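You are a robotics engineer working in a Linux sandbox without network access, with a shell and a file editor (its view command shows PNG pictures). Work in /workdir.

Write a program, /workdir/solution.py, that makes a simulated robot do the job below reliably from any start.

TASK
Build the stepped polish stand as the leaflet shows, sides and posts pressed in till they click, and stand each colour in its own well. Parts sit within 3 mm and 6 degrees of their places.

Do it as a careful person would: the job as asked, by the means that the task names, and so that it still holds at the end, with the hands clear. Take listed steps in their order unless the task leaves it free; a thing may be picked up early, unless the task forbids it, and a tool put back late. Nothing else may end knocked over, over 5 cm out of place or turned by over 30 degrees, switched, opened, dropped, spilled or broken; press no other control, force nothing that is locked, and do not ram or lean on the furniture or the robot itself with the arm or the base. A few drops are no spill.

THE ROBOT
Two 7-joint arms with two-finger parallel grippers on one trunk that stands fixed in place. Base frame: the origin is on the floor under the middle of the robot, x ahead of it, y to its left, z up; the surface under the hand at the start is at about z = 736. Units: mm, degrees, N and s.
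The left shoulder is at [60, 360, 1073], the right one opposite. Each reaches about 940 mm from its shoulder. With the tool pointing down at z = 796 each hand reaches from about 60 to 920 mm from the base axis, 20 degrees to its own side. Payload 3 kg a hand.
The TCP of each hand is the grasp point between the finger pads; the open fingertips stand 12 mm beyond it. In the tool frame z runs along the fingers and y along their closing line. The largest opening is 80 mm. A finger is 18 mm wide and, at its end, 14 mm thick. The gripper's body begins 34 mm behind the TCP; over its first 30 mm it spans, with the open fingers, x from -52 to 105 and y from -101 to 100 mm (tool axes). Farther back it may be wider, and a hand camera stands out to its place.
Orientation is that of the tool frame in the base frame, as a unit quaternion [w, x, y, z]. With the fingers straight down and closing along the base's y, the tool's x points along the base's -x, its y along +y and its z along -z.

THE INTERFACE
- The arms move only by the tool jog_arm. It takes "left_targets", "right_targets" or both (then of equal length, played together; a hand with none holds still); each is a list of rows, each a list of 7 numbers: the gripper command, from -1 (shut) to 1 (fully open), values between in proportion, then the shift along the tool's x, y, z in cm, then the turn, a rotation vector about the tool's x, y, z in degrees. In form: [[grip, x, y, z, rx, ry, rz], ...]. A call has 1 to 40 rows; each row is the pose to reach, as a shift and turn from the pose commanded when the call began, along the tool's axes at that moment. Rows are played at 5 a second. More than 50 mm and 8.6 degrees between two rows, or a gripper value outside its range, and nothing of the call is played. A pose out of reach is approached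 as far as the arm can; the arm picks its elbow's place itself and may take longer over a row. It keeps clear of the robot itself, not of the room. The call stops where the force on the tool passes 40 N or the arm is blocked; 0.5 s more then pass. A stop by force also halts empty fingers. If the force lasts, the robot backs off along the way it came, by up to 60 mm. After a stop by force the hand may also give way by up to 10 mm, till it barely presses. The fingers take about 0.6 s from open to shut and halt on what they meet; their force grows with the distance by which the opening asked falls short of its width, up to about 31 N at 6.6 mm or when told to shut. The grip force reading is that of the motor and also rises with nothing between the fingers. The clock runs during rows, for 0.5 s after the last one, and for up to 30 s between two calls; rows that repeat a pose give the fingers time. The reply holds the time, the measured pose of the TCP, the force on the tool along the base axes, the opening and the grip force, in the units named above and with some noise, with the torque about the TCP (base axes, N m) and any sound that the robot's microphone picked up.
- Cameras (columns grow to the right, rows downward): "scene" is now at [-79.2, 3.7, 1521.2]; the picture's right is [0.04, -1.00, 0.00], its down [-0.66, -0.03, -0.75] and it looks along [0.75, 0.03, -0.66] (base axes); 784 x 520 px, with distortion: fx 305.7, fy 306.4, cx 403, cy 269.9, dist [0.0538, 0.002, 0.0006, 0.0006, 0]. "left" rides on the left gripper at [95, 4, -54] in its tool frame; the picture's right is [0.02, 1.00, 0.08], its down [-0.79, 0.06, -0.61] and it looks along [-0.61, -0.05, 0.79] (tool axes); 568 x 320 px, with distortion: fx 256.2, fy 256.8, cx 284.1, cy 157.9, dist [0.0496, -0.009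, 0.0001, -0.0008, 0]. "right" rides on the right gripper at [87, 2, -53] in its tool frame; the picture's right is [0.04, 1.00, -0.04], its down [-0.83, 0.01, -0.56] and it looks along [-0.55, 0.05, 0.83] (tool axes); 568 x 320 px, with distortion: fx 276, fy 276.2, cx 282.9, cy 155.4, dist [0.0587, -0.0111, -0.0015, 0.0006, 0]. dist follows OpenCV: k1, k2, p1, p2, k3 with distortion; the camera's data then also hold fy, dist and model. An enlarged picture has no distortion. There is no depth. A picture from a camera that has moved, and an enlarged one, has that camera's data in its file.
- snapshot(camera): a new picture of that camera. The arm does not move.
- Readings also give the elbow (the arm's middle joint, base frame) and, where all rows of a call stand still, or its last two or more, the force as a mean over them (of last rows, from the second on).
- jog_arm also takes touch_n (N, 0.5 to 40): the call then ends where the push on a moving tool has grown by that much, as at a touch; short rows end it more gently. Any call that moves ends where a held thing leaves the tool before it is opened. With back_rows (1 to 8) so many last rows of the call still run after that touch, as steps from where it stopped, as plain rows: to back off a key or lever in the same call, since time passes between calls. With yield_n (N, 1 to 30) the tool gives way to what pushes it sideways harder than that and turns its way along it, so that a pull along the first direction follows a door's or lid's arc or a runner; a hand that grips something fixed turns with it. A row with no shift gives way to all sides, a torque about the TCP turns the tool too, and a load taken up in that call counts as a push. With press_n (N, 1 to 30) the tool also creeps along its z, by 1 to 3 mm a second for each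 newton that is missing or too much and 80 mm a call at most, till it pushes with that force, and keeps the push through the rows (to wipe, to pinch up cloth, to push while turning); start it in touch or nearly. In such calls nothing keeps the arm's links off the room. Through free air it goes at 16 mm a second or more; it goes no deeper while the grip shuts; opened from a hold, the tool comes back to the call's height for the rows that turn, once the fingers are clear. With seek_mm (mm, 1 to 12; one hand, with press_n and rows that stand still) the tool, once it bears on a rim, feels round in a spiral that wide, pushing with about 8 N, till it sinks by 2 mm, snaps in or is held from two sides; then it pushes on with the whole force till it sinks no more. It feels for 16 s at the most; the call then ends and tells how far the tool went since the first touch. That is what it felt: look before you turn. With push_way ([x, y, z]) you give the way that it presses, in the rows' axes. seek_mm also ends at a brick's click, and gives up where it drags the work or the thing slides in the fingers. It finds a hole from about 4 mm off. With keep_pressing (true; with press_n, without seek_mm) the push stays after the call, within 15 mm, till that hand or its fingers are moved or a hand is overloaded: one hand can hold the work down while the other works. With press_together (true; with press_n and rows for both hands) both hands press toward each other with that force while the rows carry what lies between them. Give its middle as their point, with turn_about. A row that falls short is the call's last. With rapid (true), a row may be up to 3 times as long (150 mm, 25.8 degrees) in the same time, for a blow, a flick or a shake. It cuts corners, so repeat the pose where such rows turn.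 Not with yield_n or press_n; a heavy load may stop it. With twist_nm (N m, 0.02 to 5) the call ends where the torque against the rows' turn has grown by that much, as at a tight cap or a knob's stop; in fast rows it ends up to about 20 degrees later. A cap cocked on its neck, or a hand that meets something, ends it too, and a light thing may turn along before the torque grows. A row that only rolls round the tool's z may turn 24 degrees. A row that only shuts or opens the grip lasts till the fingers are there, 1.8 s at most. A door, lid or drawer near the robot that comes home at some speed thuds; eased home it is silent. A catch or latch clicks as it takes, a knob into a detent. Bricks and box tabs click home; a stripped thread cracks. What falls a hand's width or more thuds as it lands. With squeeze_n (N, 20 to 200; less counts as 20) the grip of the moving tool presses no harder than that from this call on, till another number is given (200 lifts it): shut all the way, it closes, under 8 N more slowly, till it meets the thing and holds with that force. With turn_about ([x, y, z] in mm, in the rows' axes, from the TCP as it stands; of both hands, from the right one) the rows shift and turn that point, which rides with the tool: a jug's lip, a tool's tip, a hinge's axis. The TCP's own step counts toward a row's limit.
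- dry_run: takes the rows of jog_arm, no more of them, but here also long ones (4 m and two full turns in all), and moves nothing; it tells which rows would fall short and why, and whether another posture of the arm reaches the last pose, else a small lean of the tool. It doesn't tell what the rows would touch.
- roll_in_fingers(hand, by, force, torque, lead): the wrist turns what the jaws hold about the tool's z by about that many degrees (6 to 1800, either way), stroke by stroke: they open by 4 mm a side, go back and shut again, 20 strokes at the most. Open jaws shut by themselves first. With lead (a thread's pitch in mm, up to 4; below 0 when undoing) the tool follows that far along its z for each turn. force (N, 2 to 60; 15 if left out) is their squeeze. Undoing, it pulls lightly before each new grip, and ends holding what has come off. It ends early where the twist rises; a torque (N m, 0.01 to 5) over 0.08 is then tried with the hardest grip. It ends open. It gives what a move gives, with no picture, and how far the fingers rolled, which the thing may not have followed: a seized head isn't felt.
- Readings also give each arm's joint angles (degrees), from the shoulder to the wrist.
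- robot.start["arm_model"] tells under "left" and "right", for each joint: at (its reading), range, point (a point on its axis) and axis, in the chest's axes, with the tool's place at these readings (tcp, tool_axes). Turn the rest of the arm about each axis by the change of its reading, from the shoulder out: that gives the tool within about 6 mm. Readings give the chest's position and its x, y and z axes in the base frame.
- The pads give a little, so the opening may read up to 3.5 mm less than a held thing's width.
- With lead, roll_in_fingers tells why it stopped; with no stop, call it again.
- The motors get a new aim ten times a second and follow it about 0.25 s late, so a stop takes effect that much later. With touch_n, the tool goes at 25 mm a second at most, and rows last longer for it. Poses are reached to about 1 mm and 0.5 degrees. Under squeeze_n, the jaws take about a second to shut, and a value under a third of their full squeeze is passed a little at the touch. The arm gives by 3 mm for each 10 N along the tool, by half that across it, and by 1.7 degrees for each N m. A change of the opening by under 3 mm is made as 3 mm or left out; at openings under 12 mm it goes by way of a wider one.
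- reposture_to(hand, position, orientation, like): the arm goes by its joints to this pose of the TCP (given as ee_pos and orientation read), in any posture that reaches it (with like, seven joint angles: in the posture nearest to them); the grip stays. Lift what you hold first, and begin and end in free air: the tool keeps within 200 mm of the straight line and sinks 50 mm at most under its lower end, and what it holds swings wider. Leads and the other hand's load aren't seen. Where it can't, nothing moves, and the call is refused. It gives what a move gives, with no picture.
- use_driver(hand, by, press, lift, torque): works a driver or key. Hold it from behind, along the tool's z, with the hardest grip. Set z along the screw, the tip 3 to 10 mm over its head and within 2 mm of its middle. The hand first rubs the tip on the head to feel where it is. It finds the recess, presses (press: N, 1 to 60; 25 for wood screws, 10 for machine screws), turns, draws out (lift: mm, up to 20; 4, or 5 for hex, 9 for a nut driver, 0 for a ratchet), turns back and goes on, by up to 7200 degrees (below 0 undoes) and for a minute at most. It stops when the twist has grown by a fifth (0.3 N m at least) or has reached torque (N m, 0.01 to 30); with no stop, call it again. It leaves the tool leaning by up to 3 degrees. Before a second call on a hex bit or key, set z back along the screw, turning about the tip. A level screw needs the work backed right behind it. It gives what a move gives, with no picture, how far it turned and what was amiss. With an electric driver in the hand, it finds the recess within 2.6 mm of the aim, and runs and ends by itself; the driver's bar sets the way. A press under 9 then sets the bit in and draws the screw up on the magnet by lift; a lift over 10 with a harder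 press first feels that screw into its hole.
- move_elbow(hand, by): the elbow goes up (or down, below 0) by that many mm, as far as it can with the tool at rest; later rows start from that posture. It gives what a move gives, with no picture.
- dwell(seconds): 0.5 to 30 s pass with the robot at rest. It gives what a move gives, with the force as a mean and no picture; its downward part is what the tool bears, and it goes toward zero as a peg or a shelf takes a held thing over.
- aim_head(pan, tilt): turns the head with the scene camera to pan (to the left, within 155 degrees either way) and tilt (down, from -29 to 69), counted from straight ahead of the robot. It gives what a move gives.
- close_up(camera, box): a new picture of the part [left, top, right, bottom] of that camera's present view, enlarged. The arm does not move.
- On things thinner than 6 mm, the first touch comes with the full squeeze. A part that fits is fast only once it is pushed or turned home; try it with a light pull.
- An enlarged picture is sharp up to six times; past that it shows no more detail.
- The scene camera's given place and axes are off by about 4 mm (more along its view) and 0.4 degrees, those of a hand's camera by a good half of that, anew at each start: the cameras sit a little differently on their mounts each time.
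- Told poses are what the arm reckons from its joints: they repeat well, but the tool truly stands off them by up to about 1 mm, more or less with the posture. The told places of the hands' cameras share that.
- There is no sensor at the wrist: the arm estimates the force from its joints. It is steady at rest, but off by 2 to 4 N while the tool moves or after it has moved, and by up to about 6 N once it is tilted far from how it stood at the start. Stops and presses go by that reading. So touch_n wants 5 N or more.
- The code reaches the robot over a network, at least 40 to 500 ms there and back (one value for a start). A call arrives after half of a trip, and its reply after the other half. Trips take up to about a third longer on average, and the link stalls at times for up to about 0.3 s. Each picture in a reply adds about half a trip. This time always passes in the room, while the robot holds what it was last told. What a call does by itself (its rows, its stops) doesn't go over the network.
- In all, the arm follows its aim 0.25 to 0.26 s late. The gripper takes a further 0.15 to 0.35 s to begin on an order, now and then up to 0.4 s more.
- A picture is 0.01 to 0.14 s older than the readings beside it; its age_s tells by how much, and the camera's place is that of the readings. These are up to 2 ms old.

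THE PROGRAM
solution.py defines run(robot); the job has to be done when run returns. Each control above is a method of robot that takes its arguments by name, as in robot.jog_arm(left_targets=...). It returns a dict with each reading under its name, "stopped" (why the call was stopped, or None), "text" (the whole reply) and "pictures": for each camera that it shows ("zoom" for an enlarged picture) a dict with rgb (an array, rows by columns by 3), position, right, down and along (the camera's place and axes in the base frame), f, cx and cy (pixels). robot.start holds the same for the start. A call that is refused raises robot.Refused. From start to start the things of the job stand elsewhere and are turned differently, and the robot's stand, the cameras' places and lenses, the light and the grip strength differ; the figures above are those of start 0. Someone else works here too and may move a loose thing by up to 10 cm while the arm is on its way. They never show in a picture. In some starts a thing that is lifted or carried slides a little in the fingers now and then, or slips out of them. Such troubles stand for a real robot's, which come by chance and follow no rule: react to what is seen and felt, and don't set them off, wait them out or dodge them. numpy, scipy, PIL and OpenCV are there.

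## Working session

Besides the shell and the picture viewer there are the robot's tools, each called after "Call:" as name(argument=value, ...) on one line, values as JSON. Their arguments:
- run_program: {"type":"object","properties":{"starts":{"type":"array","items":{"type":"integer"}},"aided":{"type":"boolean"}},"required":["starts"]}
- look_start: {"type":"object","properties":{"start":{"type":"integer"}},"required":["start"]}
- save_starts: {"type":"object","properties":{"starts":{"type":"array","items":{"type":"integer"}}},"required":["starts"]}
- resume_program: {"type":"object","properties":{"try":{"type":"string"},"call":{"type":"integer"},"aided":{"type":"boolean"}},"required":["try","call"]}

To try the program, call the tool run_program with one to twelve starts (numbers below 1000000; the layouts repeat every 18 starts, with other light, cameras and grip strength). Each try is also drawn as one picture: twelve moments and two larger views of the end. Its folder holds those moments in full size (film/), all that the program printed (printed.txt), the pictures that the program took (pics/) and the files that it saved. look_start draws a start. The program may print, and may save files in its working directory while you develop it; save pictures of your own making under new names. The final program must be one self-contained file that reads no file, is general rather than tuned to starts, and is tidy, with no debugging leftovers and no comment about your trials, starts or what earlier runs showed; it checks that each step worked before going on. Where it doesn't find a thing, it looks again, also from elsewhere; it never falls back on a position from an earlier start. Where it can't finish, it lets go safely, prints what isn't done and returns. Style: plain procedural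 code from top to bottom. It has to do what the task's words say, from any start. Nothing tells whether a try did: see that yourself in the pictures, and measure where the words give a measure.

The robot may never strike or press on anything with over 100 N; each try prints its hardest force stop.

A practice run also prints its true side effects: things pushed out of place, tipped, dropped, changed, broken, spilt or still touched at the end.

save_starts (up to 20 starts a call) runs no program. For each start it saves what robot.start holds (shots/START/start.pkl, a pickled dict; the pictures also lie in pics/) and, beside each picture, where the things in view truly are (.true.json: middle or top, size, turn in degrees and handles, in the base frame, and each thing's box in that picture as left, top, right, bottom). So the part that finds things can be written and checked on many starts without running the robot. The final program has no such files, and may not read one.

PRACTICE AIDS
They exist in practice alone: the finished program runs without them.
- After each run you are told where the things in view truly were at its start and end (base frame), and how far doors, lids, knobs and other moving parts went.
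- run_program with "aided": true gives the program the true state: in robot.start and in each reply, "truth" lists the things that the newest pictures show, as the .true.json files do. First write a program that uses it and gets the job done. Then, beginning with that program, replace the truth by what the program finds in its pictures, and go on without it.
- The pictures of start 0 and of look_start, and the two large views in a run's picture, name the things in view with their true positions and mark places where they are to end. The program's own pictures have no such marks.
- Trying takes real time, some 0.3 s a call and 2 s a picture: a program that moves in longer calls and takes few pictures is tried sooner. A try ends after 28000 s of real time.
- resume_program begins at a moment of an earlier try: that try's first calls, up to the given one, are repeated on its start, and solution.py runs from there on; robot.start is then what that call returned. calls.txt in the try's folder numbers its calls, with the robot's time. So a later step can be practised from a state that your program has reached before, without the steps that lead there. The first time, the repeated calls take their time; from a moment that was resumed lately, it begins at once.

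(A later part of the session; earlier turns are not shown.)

```bash
cd /workdir/dev && cat src/c_motion.py src/d_survey.py
```

```text
# ---------------------------------------------------------------- the arms: reach and room

SHOULDER = {'left': np.array([60.0, 360, 1073]), 'right': np.array([60.0, -360, 1073])}
OWN_SIDE = {'left': 1, 'right': -1}
OTHER = {'left': 'right', 'right': 'left'}
DOWN = turn(Y, 180)
AMPLE = 25  # more room than this is not looked for


class Setback(Exception):
    """A step did not go as planned; it may be tried again."""


def wrist_of(hand, T):
    """Where the last link ends, and where the wrist is when it points at the shoulder."""
    link = T[:3, 3] - 207 * T[:3, 2]
    inward = SHOULDER[hand] - link
    return link, link + 88 * unit(inward - (inward @ T[:3, 2]) * T[:3, 2])


def spare_reach(hand, T):
    return 719 - np.linalg.norm(wrist_of(hand, T)[1] - SHOULDER[hand])


def drawn_in(hand, T, by=0.0):
    """The pose, brought nearer to the shoulder by so much, and further if out of reach."""
    inward = (SHOULDER[hand] - T[:3, 3]) * (1, 1, 0)
    T = shift(np.clip(np.linalg.norm(inward) - 430, 0, by) * unit(inward)) @ T
    return shift(1.1 * max(0, 3 - spare_reach(hand, T)) * unit(inward)) @ T


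def attitude(hand, T):
    """The tool's lean from upright, as a rotation vector, and its roll against the arm."""
    lean = unit(np.array([T[1, 2], -T[0, 2], 0])) * np.degrees(np.arccos(np.clip(-T[2, 2], -1, 1)))
    yaw = bearing(-(turn(-lean) @ T)[:3, 0])
    middle = -45 * OWN_SIDE[hand]  # of the last joint's range
    return lean, wrapped(yaw - bearing(T[:3, 3] - SHOULDER[hand]) - middle)


def from_attitude(hand, position, lean, roll):
    yaw = roll + bearing(position - SHOULDER[hand]) - 45 * OWN_SIDE[hand]
    return shift(position) @ turn(lean) @ turn(Z, yaw) @ DOWN


def wrist_joints(hand, T):
    """The wrist's downward bend, and the last joint's turn from its middle, with the elbow up."""
    reach = wrist_of(hand, T)[1] - SHOULDER[hand]
    length, level = np.linalg.norm(reach), unit(np.cross(Z, reach))
    droop = np.degrees(np.arccos(min(1, (length ** 2 + 393 ** 2 - 327 ** 2) / (786 * length)))) + 12
    bend = np.degrees(np.arcsin(apply(turn(level, droop + 90), reach) @ T[:3, 2] / length))
    forearm = apply(turn(level, droop * min(1, 1.2 - max(0, reach @ T[:3, 2] / length))), reach)
    return bend, wrapped(bearing(-forearm @ T[:3, :3]) + 45 * OWN_SIDE[hand])


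def strain(hand, T):
    """How near the arm is to the ends of its range at that pose; inf if beyond them."""
    spare = spare_reach(hand, T)
    if spare < 3:
        return np.inf
    bend, roll = wrist_joints(hand, T)
    if bend < -14 or abs(roll) > 158:
        return np.inf
    return 3 * np.exp(-spare / 20) + (max(0, abs(roll) - 110) / 30) ** 2 + (max(0, 18 - bend) / 18) ** 2


def obstacles(*left_out):
    """Points on all known parts but those given."""
    clouds = [points_of(part.kind, part.T) for part in job.parts if part not in left_out]
    return np.vstack([np.zeros((1, 3))] + clouds)


def room_for(boxes, T, cloud):
    """The distance from boxes at that pose to the cloud's points and to the mat."""
    local = (cloud - T[:3, 3]) @ T[:3, :3]
    near = ((local > boxes[:, 0].min(0) - AMPLE) & (local < boxes[:, 1].max(0) + AMPLE)).all(1)
    lowest = T[2, 3] + (boxes * T[2, :3]).min(1).sum(1).min()
    return min(AMPLE, gap_to(boxes, local[near]), lowest - job.floor)


def clearance(hand, T, opening, cloud, load=None):
    """The room round the hand, the wrist and the load, which is a kind and its pose in the tool."""
    boxes = hand_boxes(hand, opening)
    boxes[6:] += [[-3], [3]]
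    link, wrist = wrist_of(hand, T)
    sideways, forearm = np.cross(T[:3, 2], unit(wrist - link)), unit(SHOULDER[hand] - wrist)
    balls = np.array([link, link - 50 * T[:3, 2]] + [wrist + a * sideways + b * forearm
                                                     for a in (-65, 0, 65) for b in (0, 90)])
    squares = (cloud * cloud).sum(1) - 2 * balls @ cloud.T + (balls * balls).sum(1)[:, None]
    room = min(room_for(boxes, T, cloud),
               min(np.sqrt(abs(squares.min())), balls[:, 2].min() - job.floor) - 62)
    return min(room, room_for(boxes_of(load[0]), T @ load[1], cloud)) if load else room


def between(A, B, distance, angle):
    """Poses on the straight way from A to B, at most so far apart; A itself is left out."""
    step = step_between(A, B)
    length, bend = apart(A, B)
    count = int(np.ceil(max(length / distance, bend / angle, 0.1)))
    return [A @ from_step(step * k / count) for k in range(1, count + 1)]


def swing(hand, A, B):
    """Poses from A to B that roll the way that the last joint allows."""
    (lean0, roll0), (lean1, roll1) = attitude(hand, A), attitude(hand, B)
    shares = np.linspace(0, 1, int(abs(roll1 - roll0) / 45) + 3)[1:]
    return [from_attitude(hand, A[:3, 3] + k * (B[:3, 3] - A[:3, 3]), lean0 + k * (lean1 - lean0),
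                          roll0 + k * (roll1 - roll0)) for k in shares]


def route(hand, A, B, opening, cloud, load=None):
    """A clear way from A to B, up, in, across, out and down, as a list of legs; or None."""
    ends = [(T[:3, 3], clearance(hand, T, opening, cloud, load) - 1.5) for T in (A, B)]
    low = min(A[2, 3], B[2, 3])
    options = itertools.product((0, 35, 70, 110, 150, 200, 260), (0, 70, 160), (0, 70, 160))
    options = sorted(options, key=lambda o: 2 * abs(o[0] - 70 * bool(load)) + o[1] + o[2])
    for wanted, (rise, back_a, back_b) in itertools.product((18, 7), options):
        a, b = (shift(0, 0, max(0, low + rise - T[2, 3])) @ T for T in (A, B))
        inner_a, inner_b = drawn_in(hand, a, back_a), drawn_in(hand, b, back_b)
        legs = [[drawn_in(hand, a)], [inner_a], swing(hand, inner_a, inner_b),
                [drawn_in(hand, b)], [B]]
        corners = [A] + [T for leg in legs for T in leg]
        poses = (T for P, Q in zip(corners, corners[1:]) for T in between(P, Q, 12, 5))
        if all(clearance(hand, T, opening, cloud, load)
               >= min(wanted, *(room + 0.06 * max(0, np.linalg.norm(T[:3, 3] - at) - 60)
                                for at, room in ends))
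               and spare_reach(hand, T) > 2 for T in poses):
            return [leg for before, leg in zip([[A]] + legs, legs)
                    if len(leg) > 1 or apart(before[-1], leg[0])[0] > 0.01]
    return None


# ---------------------------------------------------------------- the arms: moving

def rows_for(hand, poses, opening):
    """The rows that lead through the poses; their turns go on counting past a half turn."""
    rows, before = [], np.zeros(6)
    for T in poses:
        step = step_between(job.aim[hand], T)
        if np.linalg.norm(step[3:] - before[3:]) > 180:
            step[3:] -= 360 * unit(step[3:])
        rows.append([min(opening / 40 - 1, 1), *(step[:3] / 10).tolist(), *step[3:].tolist()])
        before = step
    return rows


def in_reach(hand, poses):
    try:
        reply = job.robot.dry_run(**{hand + '_targets': rows_for(hand, poses, job.opening[hand])})
    except job.robot.Refused:
        return False
    return 'fall short' not in reply['text']


def feel_grip():
    """Make sure that a held part is still between the fingers, and bring its pose up to date."""
    held = job.held
    if held and abs(finger_gap(held.hand) - held.width) > 3:
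        note('LOST', finger_gap(held.hand), held.width)
        job.held = None
        raise Setback('the %s is not in the fingers' % held.part.kind)
    if held:
        held.part.T = tool_pose(held.hand) @ inverse(held.T)


def play(hand, poses, opening=None, **options):
    """Run the hand through poses that lie a row apart."""
    if opening is not None:
        job.opening[hand] = float(opening)
    for first in range(0, len(poses), 40):
        batch = poses[first:first + 40]
        rows = rows_for(hand, batch, job.opening[hand])
        job.reply = job.robot.jog_arm(**{hand + '_targets': rows}, **options)
        for l in job.reply['text'].split('\n'):
            if 'heard' in l and 'snap' not in l: note('HEARD', l)
        cut_short = job.reply['stopped'] or 'out of reach' in job.reply['text']
        job.aim[hand] = tool_pose(hand) if cut_short else batch[-1]
        feel_grip()
        if cut_short:
            raise Setback(job.reply['stopped'] or 'the %s arm fell short' % hand)


def move(hand, goal, pace=12, opening=None, **options):
    """Go straight to a pose, by so many mm a row."""
    return play(hand, between(job.aim[hand], goal, pace, min(pace * 2, 8)), opening, **options)


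def set_fingers(hand, opening):
    play(hand, [job.aim[hand]], opening)


def follow(hand, legs, opening=None):
    poses = [job.aim[hand]]
    for leg in legs:
        for T in leg:
            poses += between(poses[-1], T, 32, 8)
        poses.append(poses[-1])  # a pause, so that the corner is not cut
    play(hand, poses[1:], opening)
    distance, angle = apart(job.aim[hand], tool_pose(hand))
    if distance > 2 or angle > 1:
        job.aim[hand] = tool_pose(hand)
    if distance > 6 or angle > 3:
        raise Setback('the %s hand did not arrive' % hand)


def travel(hand, goal, opening=None):
    """Take the hand, with what it holds, to a pose in free air."""
    held = job.held if job.held and job.held.hand == hand else None
    width = finger_gap(hand) if opening is None else opening
    legs = route(hand, job.aim[hand], goal, width, obstacles(held and held.part),
                 held and (held.part.kind, inverse(held.T)))
    if legs is None:
        raise Setback('there is no clear way for the %s hand' % hand)
    follow(hand, legs, opening)


def park(hand):
    """Take the hand out of the other one's way and out of the head camera's view."""
    goal = shift(SHOULDER[hand]) @ turn(Z, job.pan + 10 * OWN_SIDE[hand]) @ shift(490, 0, -10) @ DOWN
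    if max(map(abs, job.reply[hand + '_joint angles'][0:5:2])) > 100:  # the arm has wound up
        travel(hand, drawn_in(hand, shift((goal - job.aim[hand])[2, 3] * Z) @ job.aim[hand], 100))
        x, y, z, w = Rotation.from_matrix(goal[:3, :3]).as_quat().tolist()
        job.reply = job.robot.reposture_to(hand=hand, position=goal[:3, 3].tolist(),
                                           orientation=[w, x, y, z], like=[0, 0, 0, 130, 0, 55, 0])
        note('REPOSTURE', job.reply[hand + '_joint angles'])
        job.aim[hand] = tool_pose(hand)
    if apart(job.aim[hand], goal)[0] > 5:
        travel(hand, goal)


def park_both():
    for hand in sorted(HANDS, key=lambda hand: job.aim[hand][2, 3]):
        park(hand)


def viewpoint(hand, point, roll, height):
    """A pose, that high over a point, from which the hand's camera looks at it."""
    outward = unit((point - SHOULDER[hand]) * (1, 1, 0))
    T = from_attitude(hand, point + height * Z, 18 * np.cross(outward, Z), roll)
    camera = T @ job.mount[hand]
    aimed_at = camera[:3, 3] + camera[:3, 2] * (point[2] - camera[2, 3]) / camera[2, 2]
    return drawn_in(hand, drawn_in(hand, shift(point - aimed_at) @ T), 15)


# ---------------------------------------------------------------- the stand and its places

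KIT = {'ledge': 3, 'sign': 1, 'bottle': 12, 'side': 2, 'post': 2}


def leaflet_steps():
    """The places to fill, as one list for each step of the leaflet."""
    def slot(name, kind, *offset, on=None):
        return Record(name=name, kind=kind, offset=np.array(offset, float), on=on, part=None,
                      colour=None)

    ends, tiers = (('left', 1), ('right', -1)), ('bottom', 'middle', 'top')
    sides = [slot(end + ' side', 'side', GROOVE_X, s * GROOVE_Y, SEAT_FLOOR) for end, s in ends]
    posts = [slot(end + ' post', 'post', SOCKET_X, s * SOCKET_Y, SEAT_FLOOR) for end, s in ends]
    sign = [slot('sign', 'sign', SOCKET_X, 0, SEAT_FLOOR + FORK_FLOOR)]
    ledges = [slot(tier + ' ledge', 'ledge', GROOVE_X + x, 0, SEAT_FLOOR + z)
              for tier, (x, z) in zip(tiers, STEPS)]
    rows = [[slot('bottle %d of the %s' % (k + 1, ledge.name), 'bottle', 0, y, WELL_FLOOR, on=ledge)
             for k, y in enumerate(WELLS_Y)] for ledge in ledges[::-1]]
    return [sides, posts, sign, ledges] + rows


def seat_of(slot):
    return (slot.on.part if slot.on else job.base).T @ shift(slot.offset * job.scale)


def stand():
    return [job.base] + [part for part in job.parts if part.placed]


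def loose(kinds=KIT):
    return [part for part in job.parts if part.kind in kinds and not part.placed]


def missing(kind):
    return KIT[kind] - sum(part.kind == kind for part in job.parts)


def empty(slots):
    return [slot for slot in slots if slot.part is None]


def upright(part):
    return part.T[2, 2] > 0.9


def on_mat(x, y, z=0.0):
    return apply(job.mat, np.array([x, y, z]))


# ---------------------------------------------------------------- getting to know the work

def look_at(hand, point, roll, height):
    park(OTHER[hand])
    travel(hand, viewpoint(hand, point, -roll * OWN_SIDE[hand], height), 80)
    return snapshot(hand)


def get_bearings():
    """Find the base and the leaflet, and calibrate the three cameras on the base."""
    park_both()
    job.parts, job.wide = [], snapshot('scene')
    job.base, view = find_base(job.wide)
    if job.base is None:
        raise Setback('the base was not found')
    job.parts, job.mat = [job.base], job.base.T
    look_at_leaflet()
    views = [look_at(hand, on_mat(0, 0), roll, 240) for hand in HANDS for roll in (115, -75)]
    if calibrate(job.base, [view] + views) < 0.7:
        raise Setback('the pictures of the base do not agree')
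    job.mat = job.base.T
    job.grasps = {kind: grasps_of(kind) for kind in KIT}


def colour_of(part, points, views):
    """The colour that the head's camera sees at points of a part; None if they are hidden."""
    for view in views:
        pixels = project(view, points)
        seen = in_picture(view, pixels) & ~hidden(points, view, part)
        if view.camera == 'scene' and seen.mean() > 0.6:
            return np.median(view.image[cells(view, pixels[seen])], 0)
    return None


def disc(radius):
    return np.vstack([ring(0, 0, share * radius, 10)[:, :3] for share in (0.3, 0.65, 1)])


def look_at_leaflet():
    """Find the leaflet, and note the colour that its view from above shows in each well."""
    park_both()
    view = close_up(job.wide, np.array([on_mat(130, -370), on_mat(130, 370), on_mat(420, 0, 280)]))
    job.parts = [part for part in job.parts if part.kind != 'leaflet']
    leaflet = find_leaflet(view)
    if leaflet is None:
        raise Setback('the leaflet was not found')
    job.parts.append(leaflet)
    for slot in job.slots:
        if slot.on and slot.colour is None and len(job.parts) > 2:
            x, y, _ = (slot.on.offset + slot.offset + disc(5)).T
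            slot.colour = colour_of(leaflet, apply(leaflet.T, on_chart(x, y)), [view])


def look_from_head():
    """Close pictures of the mat's right, middle and left, with the hands out of the way."""
    park_both()
    return [close_up(job.wide, apply(job.mat, grid((-190, 150), (y - 170, y + 170), (0, 150))))
            for y in (-270, 0, 270)]


def follow_stand(views):
    """Bring the stand's pose up to date, also if it has been moved."""
    known = job.base.T
    score = refit(stand(), views)
    if score < 0.55:
        near = [shifted(known @ turn(Z, yaw), (120, 120, 0), 5) for yaw in range(-30, 31, 3)]
        carry_along(stand(), best_poses('base', np.concatenate(near), views[1], 5, 1)[0])
        score = refit(stand(), views)
    note('stand from head', score, step_between(known, job.base.T))
    if score < 0.45:
        carry_along(stand(), known)
        raise Setback('the stand was not found')


def check_stand(views):
    """Count a place as empty again if neither the head nor a hand sees its part in it."""
    doubted = [slot for slot in job.slots if slot.part and refuted([slot.part], views)]
    if doubted and not job.held:
        hand = min(HANDS, key=lambda hand: np.linalg.norm(job.base.T[:3, 3] - SHOULDER[hand]))
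        view = look_at(hand, job.base.T[:3, 3] + 70 * Z, -45, 210)
        look_at_stand(view)
        for slot in doubted:
            note('doubted', slot.name, edges_confirmed([slot.part], views), edges_confirmed([slot.part], [view]))
            if refuted([slot.part], [view]):
                job.parts.remove(slot.part)
                slot.part = None


def survey():
    """Bring all that is known of the table up to date, and look for what is missing."""
    held = job.held and job.held.part
    views = look_from_head()
    follow_stand(views)
    check_stand(views)
    job.parts = [part for part in job.parts
                 if part not in loose() or part is held or not is_gone(part, views)]
    for x, y, roll, fallen in ((0, 270, 30, False), (-60, 130, 90, True), (40, 330, -60, True)):
        if not any(map(missing, KIT)):
            break
        views += [look_at(hand, on_mat(x, y * OWN_SIDE[hand]), roll, 260) for hand in HANDS
                  if not held or hand != job.held.hand]
        for lying, kind in itertools.product({False, fallen}, KIT):
            if missing(kind):
                find(kind, views, missing(kind), lying)
        note('missing', {kind: missing(kind) for kind in KIT if missing(kind)})
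    for bottle in loose(['bottle']):
        if bottle.colour is None and upright(bottle):
            top = apply(bottle.T, (disc(6) + CAP_TOP * Z) * job.scale)
            bottle.colour = colour_of(bottle, top, views)
    job.floor = job.mat[2, 3] - 3


def shades(things):
    """Tinge and lightness of the things' colours, each against that of all; nan if not seen."""
    logs = np.log([[np.nan] * 3 if thing.colour is None else thing.colour + 12 for thing in things])
    logs -= np.nanmean(logs, 0)
    light = logs.mean(1, keepdims=True)
    return np.c_[(logs - light) / np.nanstd(logs - light), light / np.nanstd(light)]


def parts_for(slot):
    """The loose parts that belong in a place."""
    if slot.kind != 'bottle':
        return loose([slot.kind])
    wells, bottles = ([x for x in things if x.kind == 'bottle'] for things in (job.slots, job.parts))
    unlike = np.nan_to_num(((shades(wells)[:, None] - shades(bottles)) ** 2).sum(-1))
    return [bottles[b] for w, b in zip(*linear_sum_assignment(unlike))
            if wells[w] is slot and not bottles[b].placed]


def begin(robot):
    vars(job).clear()
    job.robot, job.reply, job.pan = robot, robot.start, robot.start['head pan, tilt'][0]
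    job.correction = {camera: np.eye(4) for camera in ('scene',) + HANDS}
    job.aim = {hand: tool_pose(hand) for hand in HANDS}
    job.opening = {hand: 80.0 for hand in HANDS}
    job.mount = {hand: inverse(tool_pose(hand)) @ camera_pose(robot.start['pictures'][hand])
                 for hand in HANDS}
    job.parts, job.scale = [], 1.0
    job.held = job.way_back = job.base = job.grasps = None
    job.steps = leaflet_steps()
    job.slots = sum(job.steps, [])
    job.floor = 940  # nothing on the table is taller; it becomes the mat once the parts are known
```

```bash
cd /workdir/dev && cat src/e_plan.py; ls /workdir /workdir/dev
```

```text
# ---------------------------------------------------------------- planning a transfer

DEPTH = {'side': 12, 'post': 12, 'sign': 18, 'ledge': 12, 'bottle': 10}  # from rim to seat
SYMMETRY = {'side': 1, 'post': 2, 'sign': 1, 'ledge': 2, 'bottle': 24}
GIVE = {'side': 2.5, 'post': 4, 'sign': 4}  # half the angle by which a part can turn in its holder
LIFT = 26  # takes a part out of its holder


def grasp_choices(kind, tilt):
    """Where the fingers can close on a part, with the tool so much tilted about their line.

    Each is the TCP's place, the tool's yaw, the width held, the room that the open fingers
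    need beside it, how poor a hold it is, and whether the part can be seated that way.
    """
    s, (sin, cos) = job.scale, (np.sin(np.radians(tilt)), np.cos(np.radians(tilt)))
    tips = 12 * cos + 9 * abs(sin)  # how far the fingers reach below the TCP
    if kind == 'side':
        return ([((0, 0, z * s), yaw, 9 * s, 8, cost, abs(tilt) <= 35)
                 for z, cost in ((47, 0), (52, 0.5)) for yaw in (0, 180)]
                + [((47 * s, y * np.sign(tilt * yaw), 79 * s), yaw, 47 * s, 6, 0.5 + y / 3, False)
                   for y in (0, 9)[:1 + (abs(tilt) >= 35)] for yaw in (90, -90)])
    if kind == 'post':
        return [((0, 0, z * s), yaw, 16 * s, 12, 0, abs(tilt) <= 40)
                for z in (158, 135) for yaw in (0, 90)]
    if kind == 'sign':
        return [((0, y * s, (46 + 4 * (abs(y) > 90)) * s), yaw, 5 * s, 20, abs(y) / 50,
                 abs(tilt) <= 40 and abs(y) <= 90)
                for y in (-99, *range(-90, 91, 30), 99) for yaw in (90, 270)]
    if kind == 'bottle':
        return [((0, 0, CAP_TOP * s - 6), 0, 16.6 * s, 6, max(0, tilt) / 25, True)]
    across = [((0, y * s, tips + 1.5), 90, 44 * s, 8, abs(y) / 40, True)
              for y in (0, -30, 30, -60, 60, -102, 102)]
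    web = 42 * s - 2 * np.sqrt((15.5 * s) ** 2 - 81)  # with a finger in each of two wells
    return across + [((8 * sin, 0, WELL_FLOOR * s + tips + 0.7), 0, web, 9, 1 + abs(tilt) / 15, True)
                     ] * (abs(tilt) <= 20)


def grasps_of(kind):
    """All the grasps that leave room between the part and the hand's body."""
    own, found = points_of(kind, np.eye(4)), []
    for hand, tilt in itertools.product(HANDS, range(-60, 61, 10 if kind == 'bottle' else 5)):
        for point, yaw, width, margin, cost, seats in grasp_choices(kind, tilt):
            T = shift(point) @ turn(Z, yaw) @ turn(Y, 180 + tilt)
            foot = inverse(T @ job.mount[hand])[:3, 3]
            seats = seats and (kind != 'post' or abs(foot[1] / foot[2]) < 0.48)
            if gap_to(hand_boxes(hand, width)[6:], apply(inverse(T), own)) > 3:
                found.append(Record(hand=hand, T=T, width=width, opening=width + margin,
                                    cost=cost + (tilt / 45) ** 2, seats=seats))
    return found


def view_barred(grasp, T, cloud):
    """Whether something stands between the hand's camera and the part that it holds at that pose."""
    eye = (T @ grasp.T @ job.mount[grasp.hand])[:3, 3] + 20 * Z
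    sight = T[:3, 3] + 40 * Z - eye
    shares = np.clip((cloud - eye) @ sight / (sight @ sight), 0, 0.75)
    return (((cloud - eye - shares[:, None] * sight) ** 2).sum(1) < 100).any()


def spins_of(kind, grasp, taking):
    """Turns that leave a part as it is or that the closing fingers may give it, with their costs."""
    axis = Z if kind == 'post' else np.cross(grasp.T[:3, 1], Z)
    pivot = shift(grasp.T[:3, 3] * (grasp.width > 20))  # along its rails the foot slides freely
    gives = range(-2, 3) if taking and kind in GIVE else [0]
    return [(turn(Z, 360 * k / SYMMETRY[kind]) @ pivot @ turn(axis, give * GIVE.get(kind, 0))
             @ inverse(pivot), 1.2 * abs(give)) for k in range(SYMMETRY[kind]) for give in gives]


def holds_at(kind, T, cloud, grasps, taking=False):
    """For each of the grasps, the two easiest ways to hold a part at that pose."""
    table = {}
    for grasp in grasps:
        ways = []
        for spin, cost in spins_of(kind, grasp, taking):
            cost += grasp.cost / 2 + strain(grasp.hand, T @ spin @ grasp.T)
            room = cost < np.inf and clearance(grasp.hand, T @ spin @ grasp.T, grasp.opening, cloud)
            if room > 1:
                ways.append(Record(cost=cost + 5 / room + 2 * view_barred(grasp, T @ spin, cloud),
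                                   spin=spin, opening=grasp.opening + np.clip(room - 3, 0, 3)))
        if ways:
            table[grasp] = sorted(ways, key=lambda way: way.cost)[:2]
    return table


def ways_to_take(part, cloud):
    if job.held:
        return {job.held: [Record(cost=0)]}
    return holds_at(part.kind, part.T, cloud, job.grasps[part.kind], True)


def ways_to_seat(slot, cloud, grasps):
    return holds_at(slot.kind, seat_of(slot), cloud, [grasp for grasp in grasps if grasp.seats])


def easiest(table, count=10):
    return sorted(table, key=lambda grasp: table[grasp][0].cost)[:count]


def transfers(part, takes, target, puts, slot=None, extra=0.0):
    """The transfers of a part whose grasp suits both ends."""
    return [Record(part=part, grasp=grasp, take=take, put=put, slot=slot, target=target,
                   cost=take.cost + put.cost + extra)
            for grasp in takes if grasp in puts for take in takes[grasp] for put in puts[grasp]]


def direct(part, slot, cloud):
    takes = ways_to_take(part, cloud)
    return transfers(part, takes, seat_of(slot), ways_to_seat(slot, cloud, takes), slot)


def resting_places(kind, cloud):
    """Free, level places near the robot: in front of the base, or on it."""
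    boxes, places = boxes_of(kind), []
    yaws = range(0, 360 // SYMMETRY[kind], 30)
    for x, y, yaw in itertools.product((-148, -122, -62, -20), (-90, -45, 0, 45, 90), yaws):
        T = shift(job.scale * np.array([x, y, BASE_TOP if x > -92 else 0])) @ turn(Z, yaw)
        xs, ys, _ = points_of(kind, T).T / job.scale
        level = max(-xs.min(), abs(ys).max()) < 88 and xs.max() < 60 if x > -92 else xs.min() > -164
        T = (job.base.T if x > -92 else job.mat) @ T
        above = cloud[cloud[:, 2] > T[2, 3] + 2]
        if level and gap_to(boxes, apply(inverse(T), above)) > 7:
            places.append(T)
    return places


def detours(part, slot, later):
    """Transfers of a part to a place from which it can be seated among the later obstacles."""
    cloud, found = obstacles(part), []
    takes, seats = ways_to_take(part, cloud), ways_to_seat(slot, later, job.grasps[part.kind])
    for count in (10, 100) if takes and seats else ():
        for T in resting_places(part.kind, later):
            puts = holds_at(part.kind, T, cloud, easiest(takes, count))
            retakes = puts and holds_at(part.kind, T, later, easiest(seats, count))
            if retakes:
                onward = min(plan.cost for plan in transfers(part, retakes, None, seats))
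                found += transfers(part, takes, T, puts, extra=onward)
        if len(found) > 20:
            break
    return found


def set_downs(part):
    """Transfers of a part to any place where it can stand."""
    cloud = obstacles(part)
    takes = ways_to_take(part, cloud)
    return [plan for T in resting_places(part.kind, cloud)
            for plan in transfers(part, takes, T, holds_at(part.kind, T, cloud, easiest(takes)))]


def standoff(hand, T, opening, cloud, own):
    """The shift that takes the open hand from a grasp straight out into the clear; or None."""
    both, back, best = np.vstack([cloud, own]), -T[:3, 2], (0.5, None)
    for way in (back, unit(back + Z), Z, unit(back * (1, 1, 0.4))):
        way = unit(way - (way @ T[:3, 1]) * T[:3, 1])
        for distance in (40, 55, 75):
            out = shift(distance * way) @ T
            if spare_reach(hand, out) > 3 and clearance(hand, out, opening, own) > 12:
                rooms = [clearance(hand, P, opening, both) for P in between(T, out, 5, 5)]
                merit = min(rooms) * (1 + min(rooms[-1], 12) / 12)
                if merit > 1.15 * best[0]:
                    best = merit, shift(distance * way)
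                break
    return best[1]


def hover_over(kind, target, tool):
    """Where the tool holds a part, over its place and a little aside, while both are looked at."""
    inward = tool[:3, 1] * np.sign(tool[:3, 1] @ (job.base.T - target)[:3, 3])
    aside = {'side': 22 * inward, 'post': 22 * inward, 'sign': -12 * target[:3, 0],
             'ledge': -5 * target[:3, 0], 'bottle': 0}[kind]
    return shift((DEPTH[kind] + 10) * Z + aside) @ tool


def workable(plan):
    """Complete a transfer with its ways in and out; False if the hand can't go all the way."""
    part, grasp, hand = plan.part, plan.grasp, plan.grasp.hand
    cloud, last = obstacles(part), plan.target @ plan.put.spin @ grasp.T
    hover = hover_over(part.kind, plan.target, last)
    first = lifted = job.aim[hand]
    if not job.held:
        first = part.T @ plan.take.spin @ grasp.T
        lifted = shift(LIFT * Z) @ first
    if any(spare_reach(hand, T) < 2 or clearance(hand, T, grasp.width, cloud) < 0.5
           for T in between(first, lifted, 9, 5) + between(last, hover, 8, 5)):
        return False
    plan.way_out = standoff(hand, last, plan.put.opening, cloud, points_of(part.kind, plan.target))
    come = [[]]
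    if not job.held:
        plan.way_in = standoff(hand, first, plan.take.opening, cloud, points_of(part.kind, part.T))
        come = plan.way_in is not None and route(hand, job.aim[hand], plan.way_in @ first,
                                                 plan.take.opening, obstacles())
    if plan.way_out is None or not come:
        return False
    carry = route(hand, lifted, hover, grasp.width, cloud, (part.kind, inverse(grasp.T)))
    if not carry:
        return False
    park(OTHER[hand])
    return in_reach(hand, sum(come, []) + [first, lifted] + sum(carry, []) + [last, plan.way_out @ last])


def choose(plans):
    plans = sorted(plans, key=lambda plan: plan.cost + 2 * plan.part.tried.count(plan.grasp))
    return next((plan for plan in plans[:20] + plans[20:200:6] if workable(plan)), None)


def next_transfer():
    """What to move next: a part into a place of the present step or, failing that, nearer."""
    sides, posts, (sign,), ledges = job.steps[:4]
    if len(stand()) == 1 and not job.held:
        for part in parts_for(sign):  # the sides and posts may bar the way to it
            later = np.vstack([obstacles(part)] + [points_of(slot.kind, seat_of(slot))
                                                   for slot in sides + posts])
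            if not any(plan.cost < 6 for plan in direct(part, sign, later)):
                plan = choose(detours(part, sign, later))
                if plan:
                    return plan
    step = next(filter(empty, job.steps))
    for search, slot in itertools.product((direct, detours), empty(step)[:1 if step is ledges else None]):
        parts = [part for part in parts_for(slot) if not job.held or part is job.held.part]
        plan = choose(sum((search(part, slot, obstacles(part)) for part in parts), []))
        if plan:
            return plan
    plan = job.held and choose(set_downs(job.held.part))
    if not plan:
        raise Setback('no way was found to fetch the ' + empty(step)[0].name)
    return plan
/workdir:
dev
pics
runs
shots
solution.py
start0

/workdir/dev:
brief.py
build.py
cases.py
debug.py
env.py
exp007.py
exp012.py
exp017.py
exp021.py
geo.py
jobs
lib0.py
lib1.py
lint.py
meas.py
meas2.py
mkjob.py
mont.py
show.py
src
src_020
sub.py
t1.py
t10.py
t11.py
t12.py
t13.py
t14.py
t15.py
t16.py
t17.py
t18.py
t18b.py
t19.py
t2.py
t3.py
t4.py
t5.py
t6.py
t7.py
t8.py
t9.py
```

```bash
cd /workdir/dev && cat debug.py build.py env.py brief.py sub.py show.py mkjob.py t11.py; ls ../runs | tail -8; nproc
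```

```text
import pickle, time as _time, traceback
np.set_printoptions(precision=2, suppress=True, linewidth=200)
import types
Record.__reduce__ = lambda s: (types.SimpleNamespace, (), vars(s))
_LOG = []; _SNAP = {}
class _Spy:
    def __init__(s, robot): s._r = robot; s.start = robot.start; s.Refused = robot.Refused; s._keep('start', {}, robot.start)
    def _keep(s, name, kw, r):
        r = dict(r); r['pictures'] = {c: {k: v for k, v in p.items() if k != 'rgb'} for c, p in r.get('pictures', {}).items()}
        _LOG.append((name, kw, r))
    def __getattr__(s, name):
        def call(**kw):
            if name in ('snapshot', 'close_up'): _snap()
            r = getattr(s._r, name)(**kw); s._keep(name, kw, r); return r
        return call
def _snap():
    _SNAP[len(_LOG)] = pickle.dumps({k: (Record(**dict(vars(v), rgb=None, image=None, edge_distance=None)) if k == 'wide' else v) for k, v in vars(job).items() if k not in ('robot', 'reply', 'grasps')})
def note(*a): print('[%d %.0fs]' % (len(_LOG) - 1, job.reply['time_s']), *[np.round(x, 2) if isinstance(x, (float, np.ndarray, np.floating)) else x for x in a])
_run = run
def run(robot):
    t = _time.process_time()
    try: _run(_Spy(robot))
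    except Exception: print(traceback.format_exc())
    finally:
        pickle.dump((_LOG, _SNAP), open('log.pkl', 'wb')); print('cpu', round(_time.process_time() - t)); print(' ' * 3000)
import glob,sys,pickle,base64,zlib
def source(): return ''.join(open(f).read() for f in sorted(glob.glob('/workdir/dev/src/*.py')))
if __name__=='__main__':
    s=source()
    for a in sys.argv[1:]:
        if a.startswith('state='):
            d,n=a[6:].split(':'); L,S=pickle.load(open(f'/workdir/runs/{d}/log.pkl','rb')); k=max(k for k in S if k<=int(n))
            s+=f'''

def restore_state(robot):
    import pickle, base64, zlib, io
    class U(pickle.Unpickler):
        def find_class(s, m, n): return Record if n == 'SimpleNamespace' else super().find_class(m, n)
    vars(job).update(U(io.BytesIO(zlib.decompress(base64.b64decode({base64.b64encode(zlib.compress(S[k]))!r})))).load())
    job.robot = robot; job.reply = robot.dwell(seconds=0.5); job.aim = {{h: tool_pose(h) for h in HANDS}}
    job.grasps = {{kind: grasps_of(kind) for kind in KIT}}
'''
        else: s+='\n\n'+open(f'/workdir/dev/{a}.py').read()
    open('/workdir/solution.py','w').write(s); print(len(s.split('\n')),'lines')
import sys,pickle,time; sys.path.insert(0,'/workdir/dev')
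from build import source
open('/tmp/sol.py','w').write(source())
exec(compile(source(),'/tmp/sol.py','exec'),globals())
from mont import mont
np.set_printoptions(precision=2,suppress=True,linewidth=200)
def note(*a): print(*[np.round(x,2) if isinstance(x,(float,np.ndarray,np.floating)) else x for x in a])
import io
class _U(pickle.Unpickler):
    def find_class(s,m,n): return Record if n=='SimpleNamespace' else super().find_class(m,n)
def loads(b): return _U(io.BytesIO(b)).load()
def load(f): return loads(open(f,'rb').read())
def draw(view,parts=None,k=1):
    im=cv2.resize(np.clip(view.rgb,0,255).astype(np.uint8),None,fx=k,fy=k,interpolation=cv2.INTER_CUBIC)
    for p in parts or job.parts:
        pts,ac,off,px=measure(p,view,.8); ok=abs(np.nan_to_num(off,nan=9))<np.hypot(.8*px,.4)
        for u,o in zip(project(view,pts),ok): cv2.circle(im,tuple(int(v) for v in np.rint(((u+.5)*k-.5)*8)),10,(0,255,0) if o else (0,80,255),-1,cv2.LINE_AA,3)
    return im
def xya(T): return np.r_[T[:3,3],bearing(T[:3,0])]
import glob
from PIL import Image
class Log:
    "a logged run: Log(dir).view(i) gives the view of the i-th picture call"
    def __init__(s,d):
        d='/workdir/runs/'+d; s.L,s.S=load(d+'/log.pkl'); s.files=[f for f in sorted(glob.glob(d+'/pics/*.png')) if '/000_' not in f]
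        s.pics=[i for i,l in enumerate(s.L) if i and l[2].get('pictures')]; s.d=d
        s.files.sort(key=lambda f:int(f.split('/')[-1].split('_')[0]))
        s.start=s.L[0][2]; s.Refused=Exception
    def reply(s,n): return next(l[2] for l in s.L[n::-1] if 'left_ee_pos' in l[2])
    def restore(s,i):
        import io
        n=s.pics[i]; vars(job).update(loads(s.S[n])); job.reply=s.reply(n)
    def view(s,i):
        n=s.pics[i]; job.reply=s.reply(n); name,kw,r=s.L[n]
        p=dict(next(iter(r['pictures'].values()))); p['rgb']=np.array(Image.open(s.files[i]).convert('RGB'))
        return make_view(kw['camera'],p)
import sys,re,glob
for d in sorted(sum((glob.glob('/workdir/runs/'+a) for a in sys.argv[1:]),[]),key=lambda d:(d.split('_start')[0],int(d.split('start')[-1]))):
    t=open(d+'/printed.txt').read(); L=t.split('\n')
    def mn(k): 
        v=[float(x) for x in re.findall(r'\] '+k+r' ([\d.]+)',t)]; return f'{k} {min(v):.2f}' if v else ''
    print('==',d.split('/')[-1],'probes',' '.join(a[:2]+b for a,b in re.findall(r'IN (\w+) (\d+)',t)),'|',*[mn(k) for k in ('pick look','in hand','stand','after')],'|',*re.findall(r'cpu \d+',t))
    plan=''; last=None
    for i,l in enumerate(L):
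        if 'PLAN' in l: plan=l.split('PLAN')[1].split(' cost')[0]
        if any(k in l for k in ('SETBACK','LOST','HEARD','Error','missing {\'')):
            if l.split(']')[-1]!=last: print('   ',l[:150],'<',plan)
            last=l.split(']')[-1]
    n=[l for l in L if l.startswith('Not done')]
    if n: print('   ',len(n),n[0][:150])
def sub(p,*pairs):
    p='/workdir/dev/src/'+p; s=open(p).read()
    for a,b in pairs:
        assert s.count(a)>=1,(p,a); s=s.replace(a,b)
    open(p,'w').write(s)
def redef(p,text,*old):
    "replace top-level functions (first one named in text, plus those in old) by text"
    import re
    p='/workdir/dev/src/'+p; s=open(p).read(); names=list(old)+re.findall(r'^def (\w+)',text,re.M); at=None
    for n in names:
        m=re.search(r'^def %s\(.*?(?=^\S|\Z)'%n,s[:],re.M|re.S)
        m=re.search(r'^def %s\(.*\n(?:(?:[ ].*)?\n)*'%n,s,re.M)
        if m:
            s=s[:m.start()]+('@@@\n' if at is None else '')+s[m.end():]; at=1
    assert at,names
    s=s.replace('@@@\n',text.strip('\n')+'\n\n\n'); open(p,'w').write(s.rstrip('\n')+'\n')
from env import *
# usage: show.py run cols k call...   draws the state after the picture was used
G=Log(sys.argv[1]); cols=int(sys.argv[2]); k=float(sys.argv[3]); ims=[]
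for n in map(int,sys.argv[4:]):
    i=G.pics.index(n); G.restore(i); v=G.view(i); im=draw(v,None,k); cv2.putText(im,str(n),(5,20),0,.7,(255,255,0),2); ims.append(im)
h=max(i.shape[0] for i in ims); w=max(i.shape[1] for i in ims); R=-(-len(ims)//cols); M=np.zeros((R*h,cols*w,3),np.uint8)
for j,im in enumerate(ims): M[j//cols*h:j//cols*h+im.shape[0],j%cols*w:j%cols*w+im.shape[1]]=im
Image.fromarray(M).save('/tmp/m.png')
from env import *
import types
Record.__reduce__ = lambda s: (types.SimpleNamespace, (), vars(s))
for d in sys.argv[1:]:
    G=Log(d); G.restore(len(G.pics)-1); st=int(d.split('start')[1])
    pickle.dump({k:v for k,v in vars(job).items()},open(f'jobs/job{st}.pkl','wb'))
    print(d,job.scale,[(p.kind,xya(p.T).round(0).tolist()) for p in job.parts if p.kind not in('bottle','ledge')])
    print([l[2]['text'][:150] for l in G.L if l[0]=='dry_run'])
from env import *
import env
def show(p):
    g=p.grasp; first=p.part.T@p.take.spin@g.T; last=p.target@p.put.spin@g.T
    return f"{p.part.kind[:4]}{'' if p.slot else '>'}:{g.hand[0]}{p.cost:.1f}/t{np.degrees(np.arccos(-g.T[2,2])):.0f}"+('' if p.part.kind=='bottle' else f"/w{g.width:.0f}/y{g.T[1,3]:.0f}/r{spare_reach(g.hand,first):.0f},{spare_reach(g.hand,last):.0f}")
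def fake_park(h): job.aim[h]=shift(SHOULDER[h]) @ turn(Z, job.pan + 10 * OWN_SIDE[h]) @ shift(490, 0, -10) @ DOWN
env.park=fake_park; env.in_reach=lambda h,P:len(P)<=40
if __name__=='__main__':
  N=int(sys.argv[1])
  for st in sys.argv[2:]:
    vars(job).update(load(f"jobs/job{st}.pkl")); [setattr(p,"tried",[]) for p in job.parts]; job.floor=job.base.T[2,3]-3; print('==',st,round(xya(job.base.T)[3]),end=' ')
    job.steps=leaflet_steps(); job.slots=sum(job.steps,[]); job.grasps={k:grasps_of(k) for k in KIT}
    for h in HANDS: fake_park(h)
    rng=np.random.default_rng(int(st)); C=rng.uniform(20,200,(12,3))
    for x,c in zip(job.slots[8:],C): x.colour=c
    for x,c in zip(loose(['bottle']),rng.permutation(C)): x.colour=c
    t=time.time(); n=0
    while len(stand())<=N and n<30:
        n+=1
        try: p=next_transfer()
        except Setback as e: print('FAIL',e,end=''); break
        print(show(p),end=' '); p.part.T=p.target; job.aim[p.grasp.hand]=p.way_out@p.target@p.put.spin@p.grasp.T
        if p.slot: p.slot.part=p.part; p.part.placed=True
    print(f' {time.time()-t:.0f}s',flush=True)
020_start1
020_start2
020_start7
021_start4
021_start6
021_start8
022_start28
022_start78
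2
```

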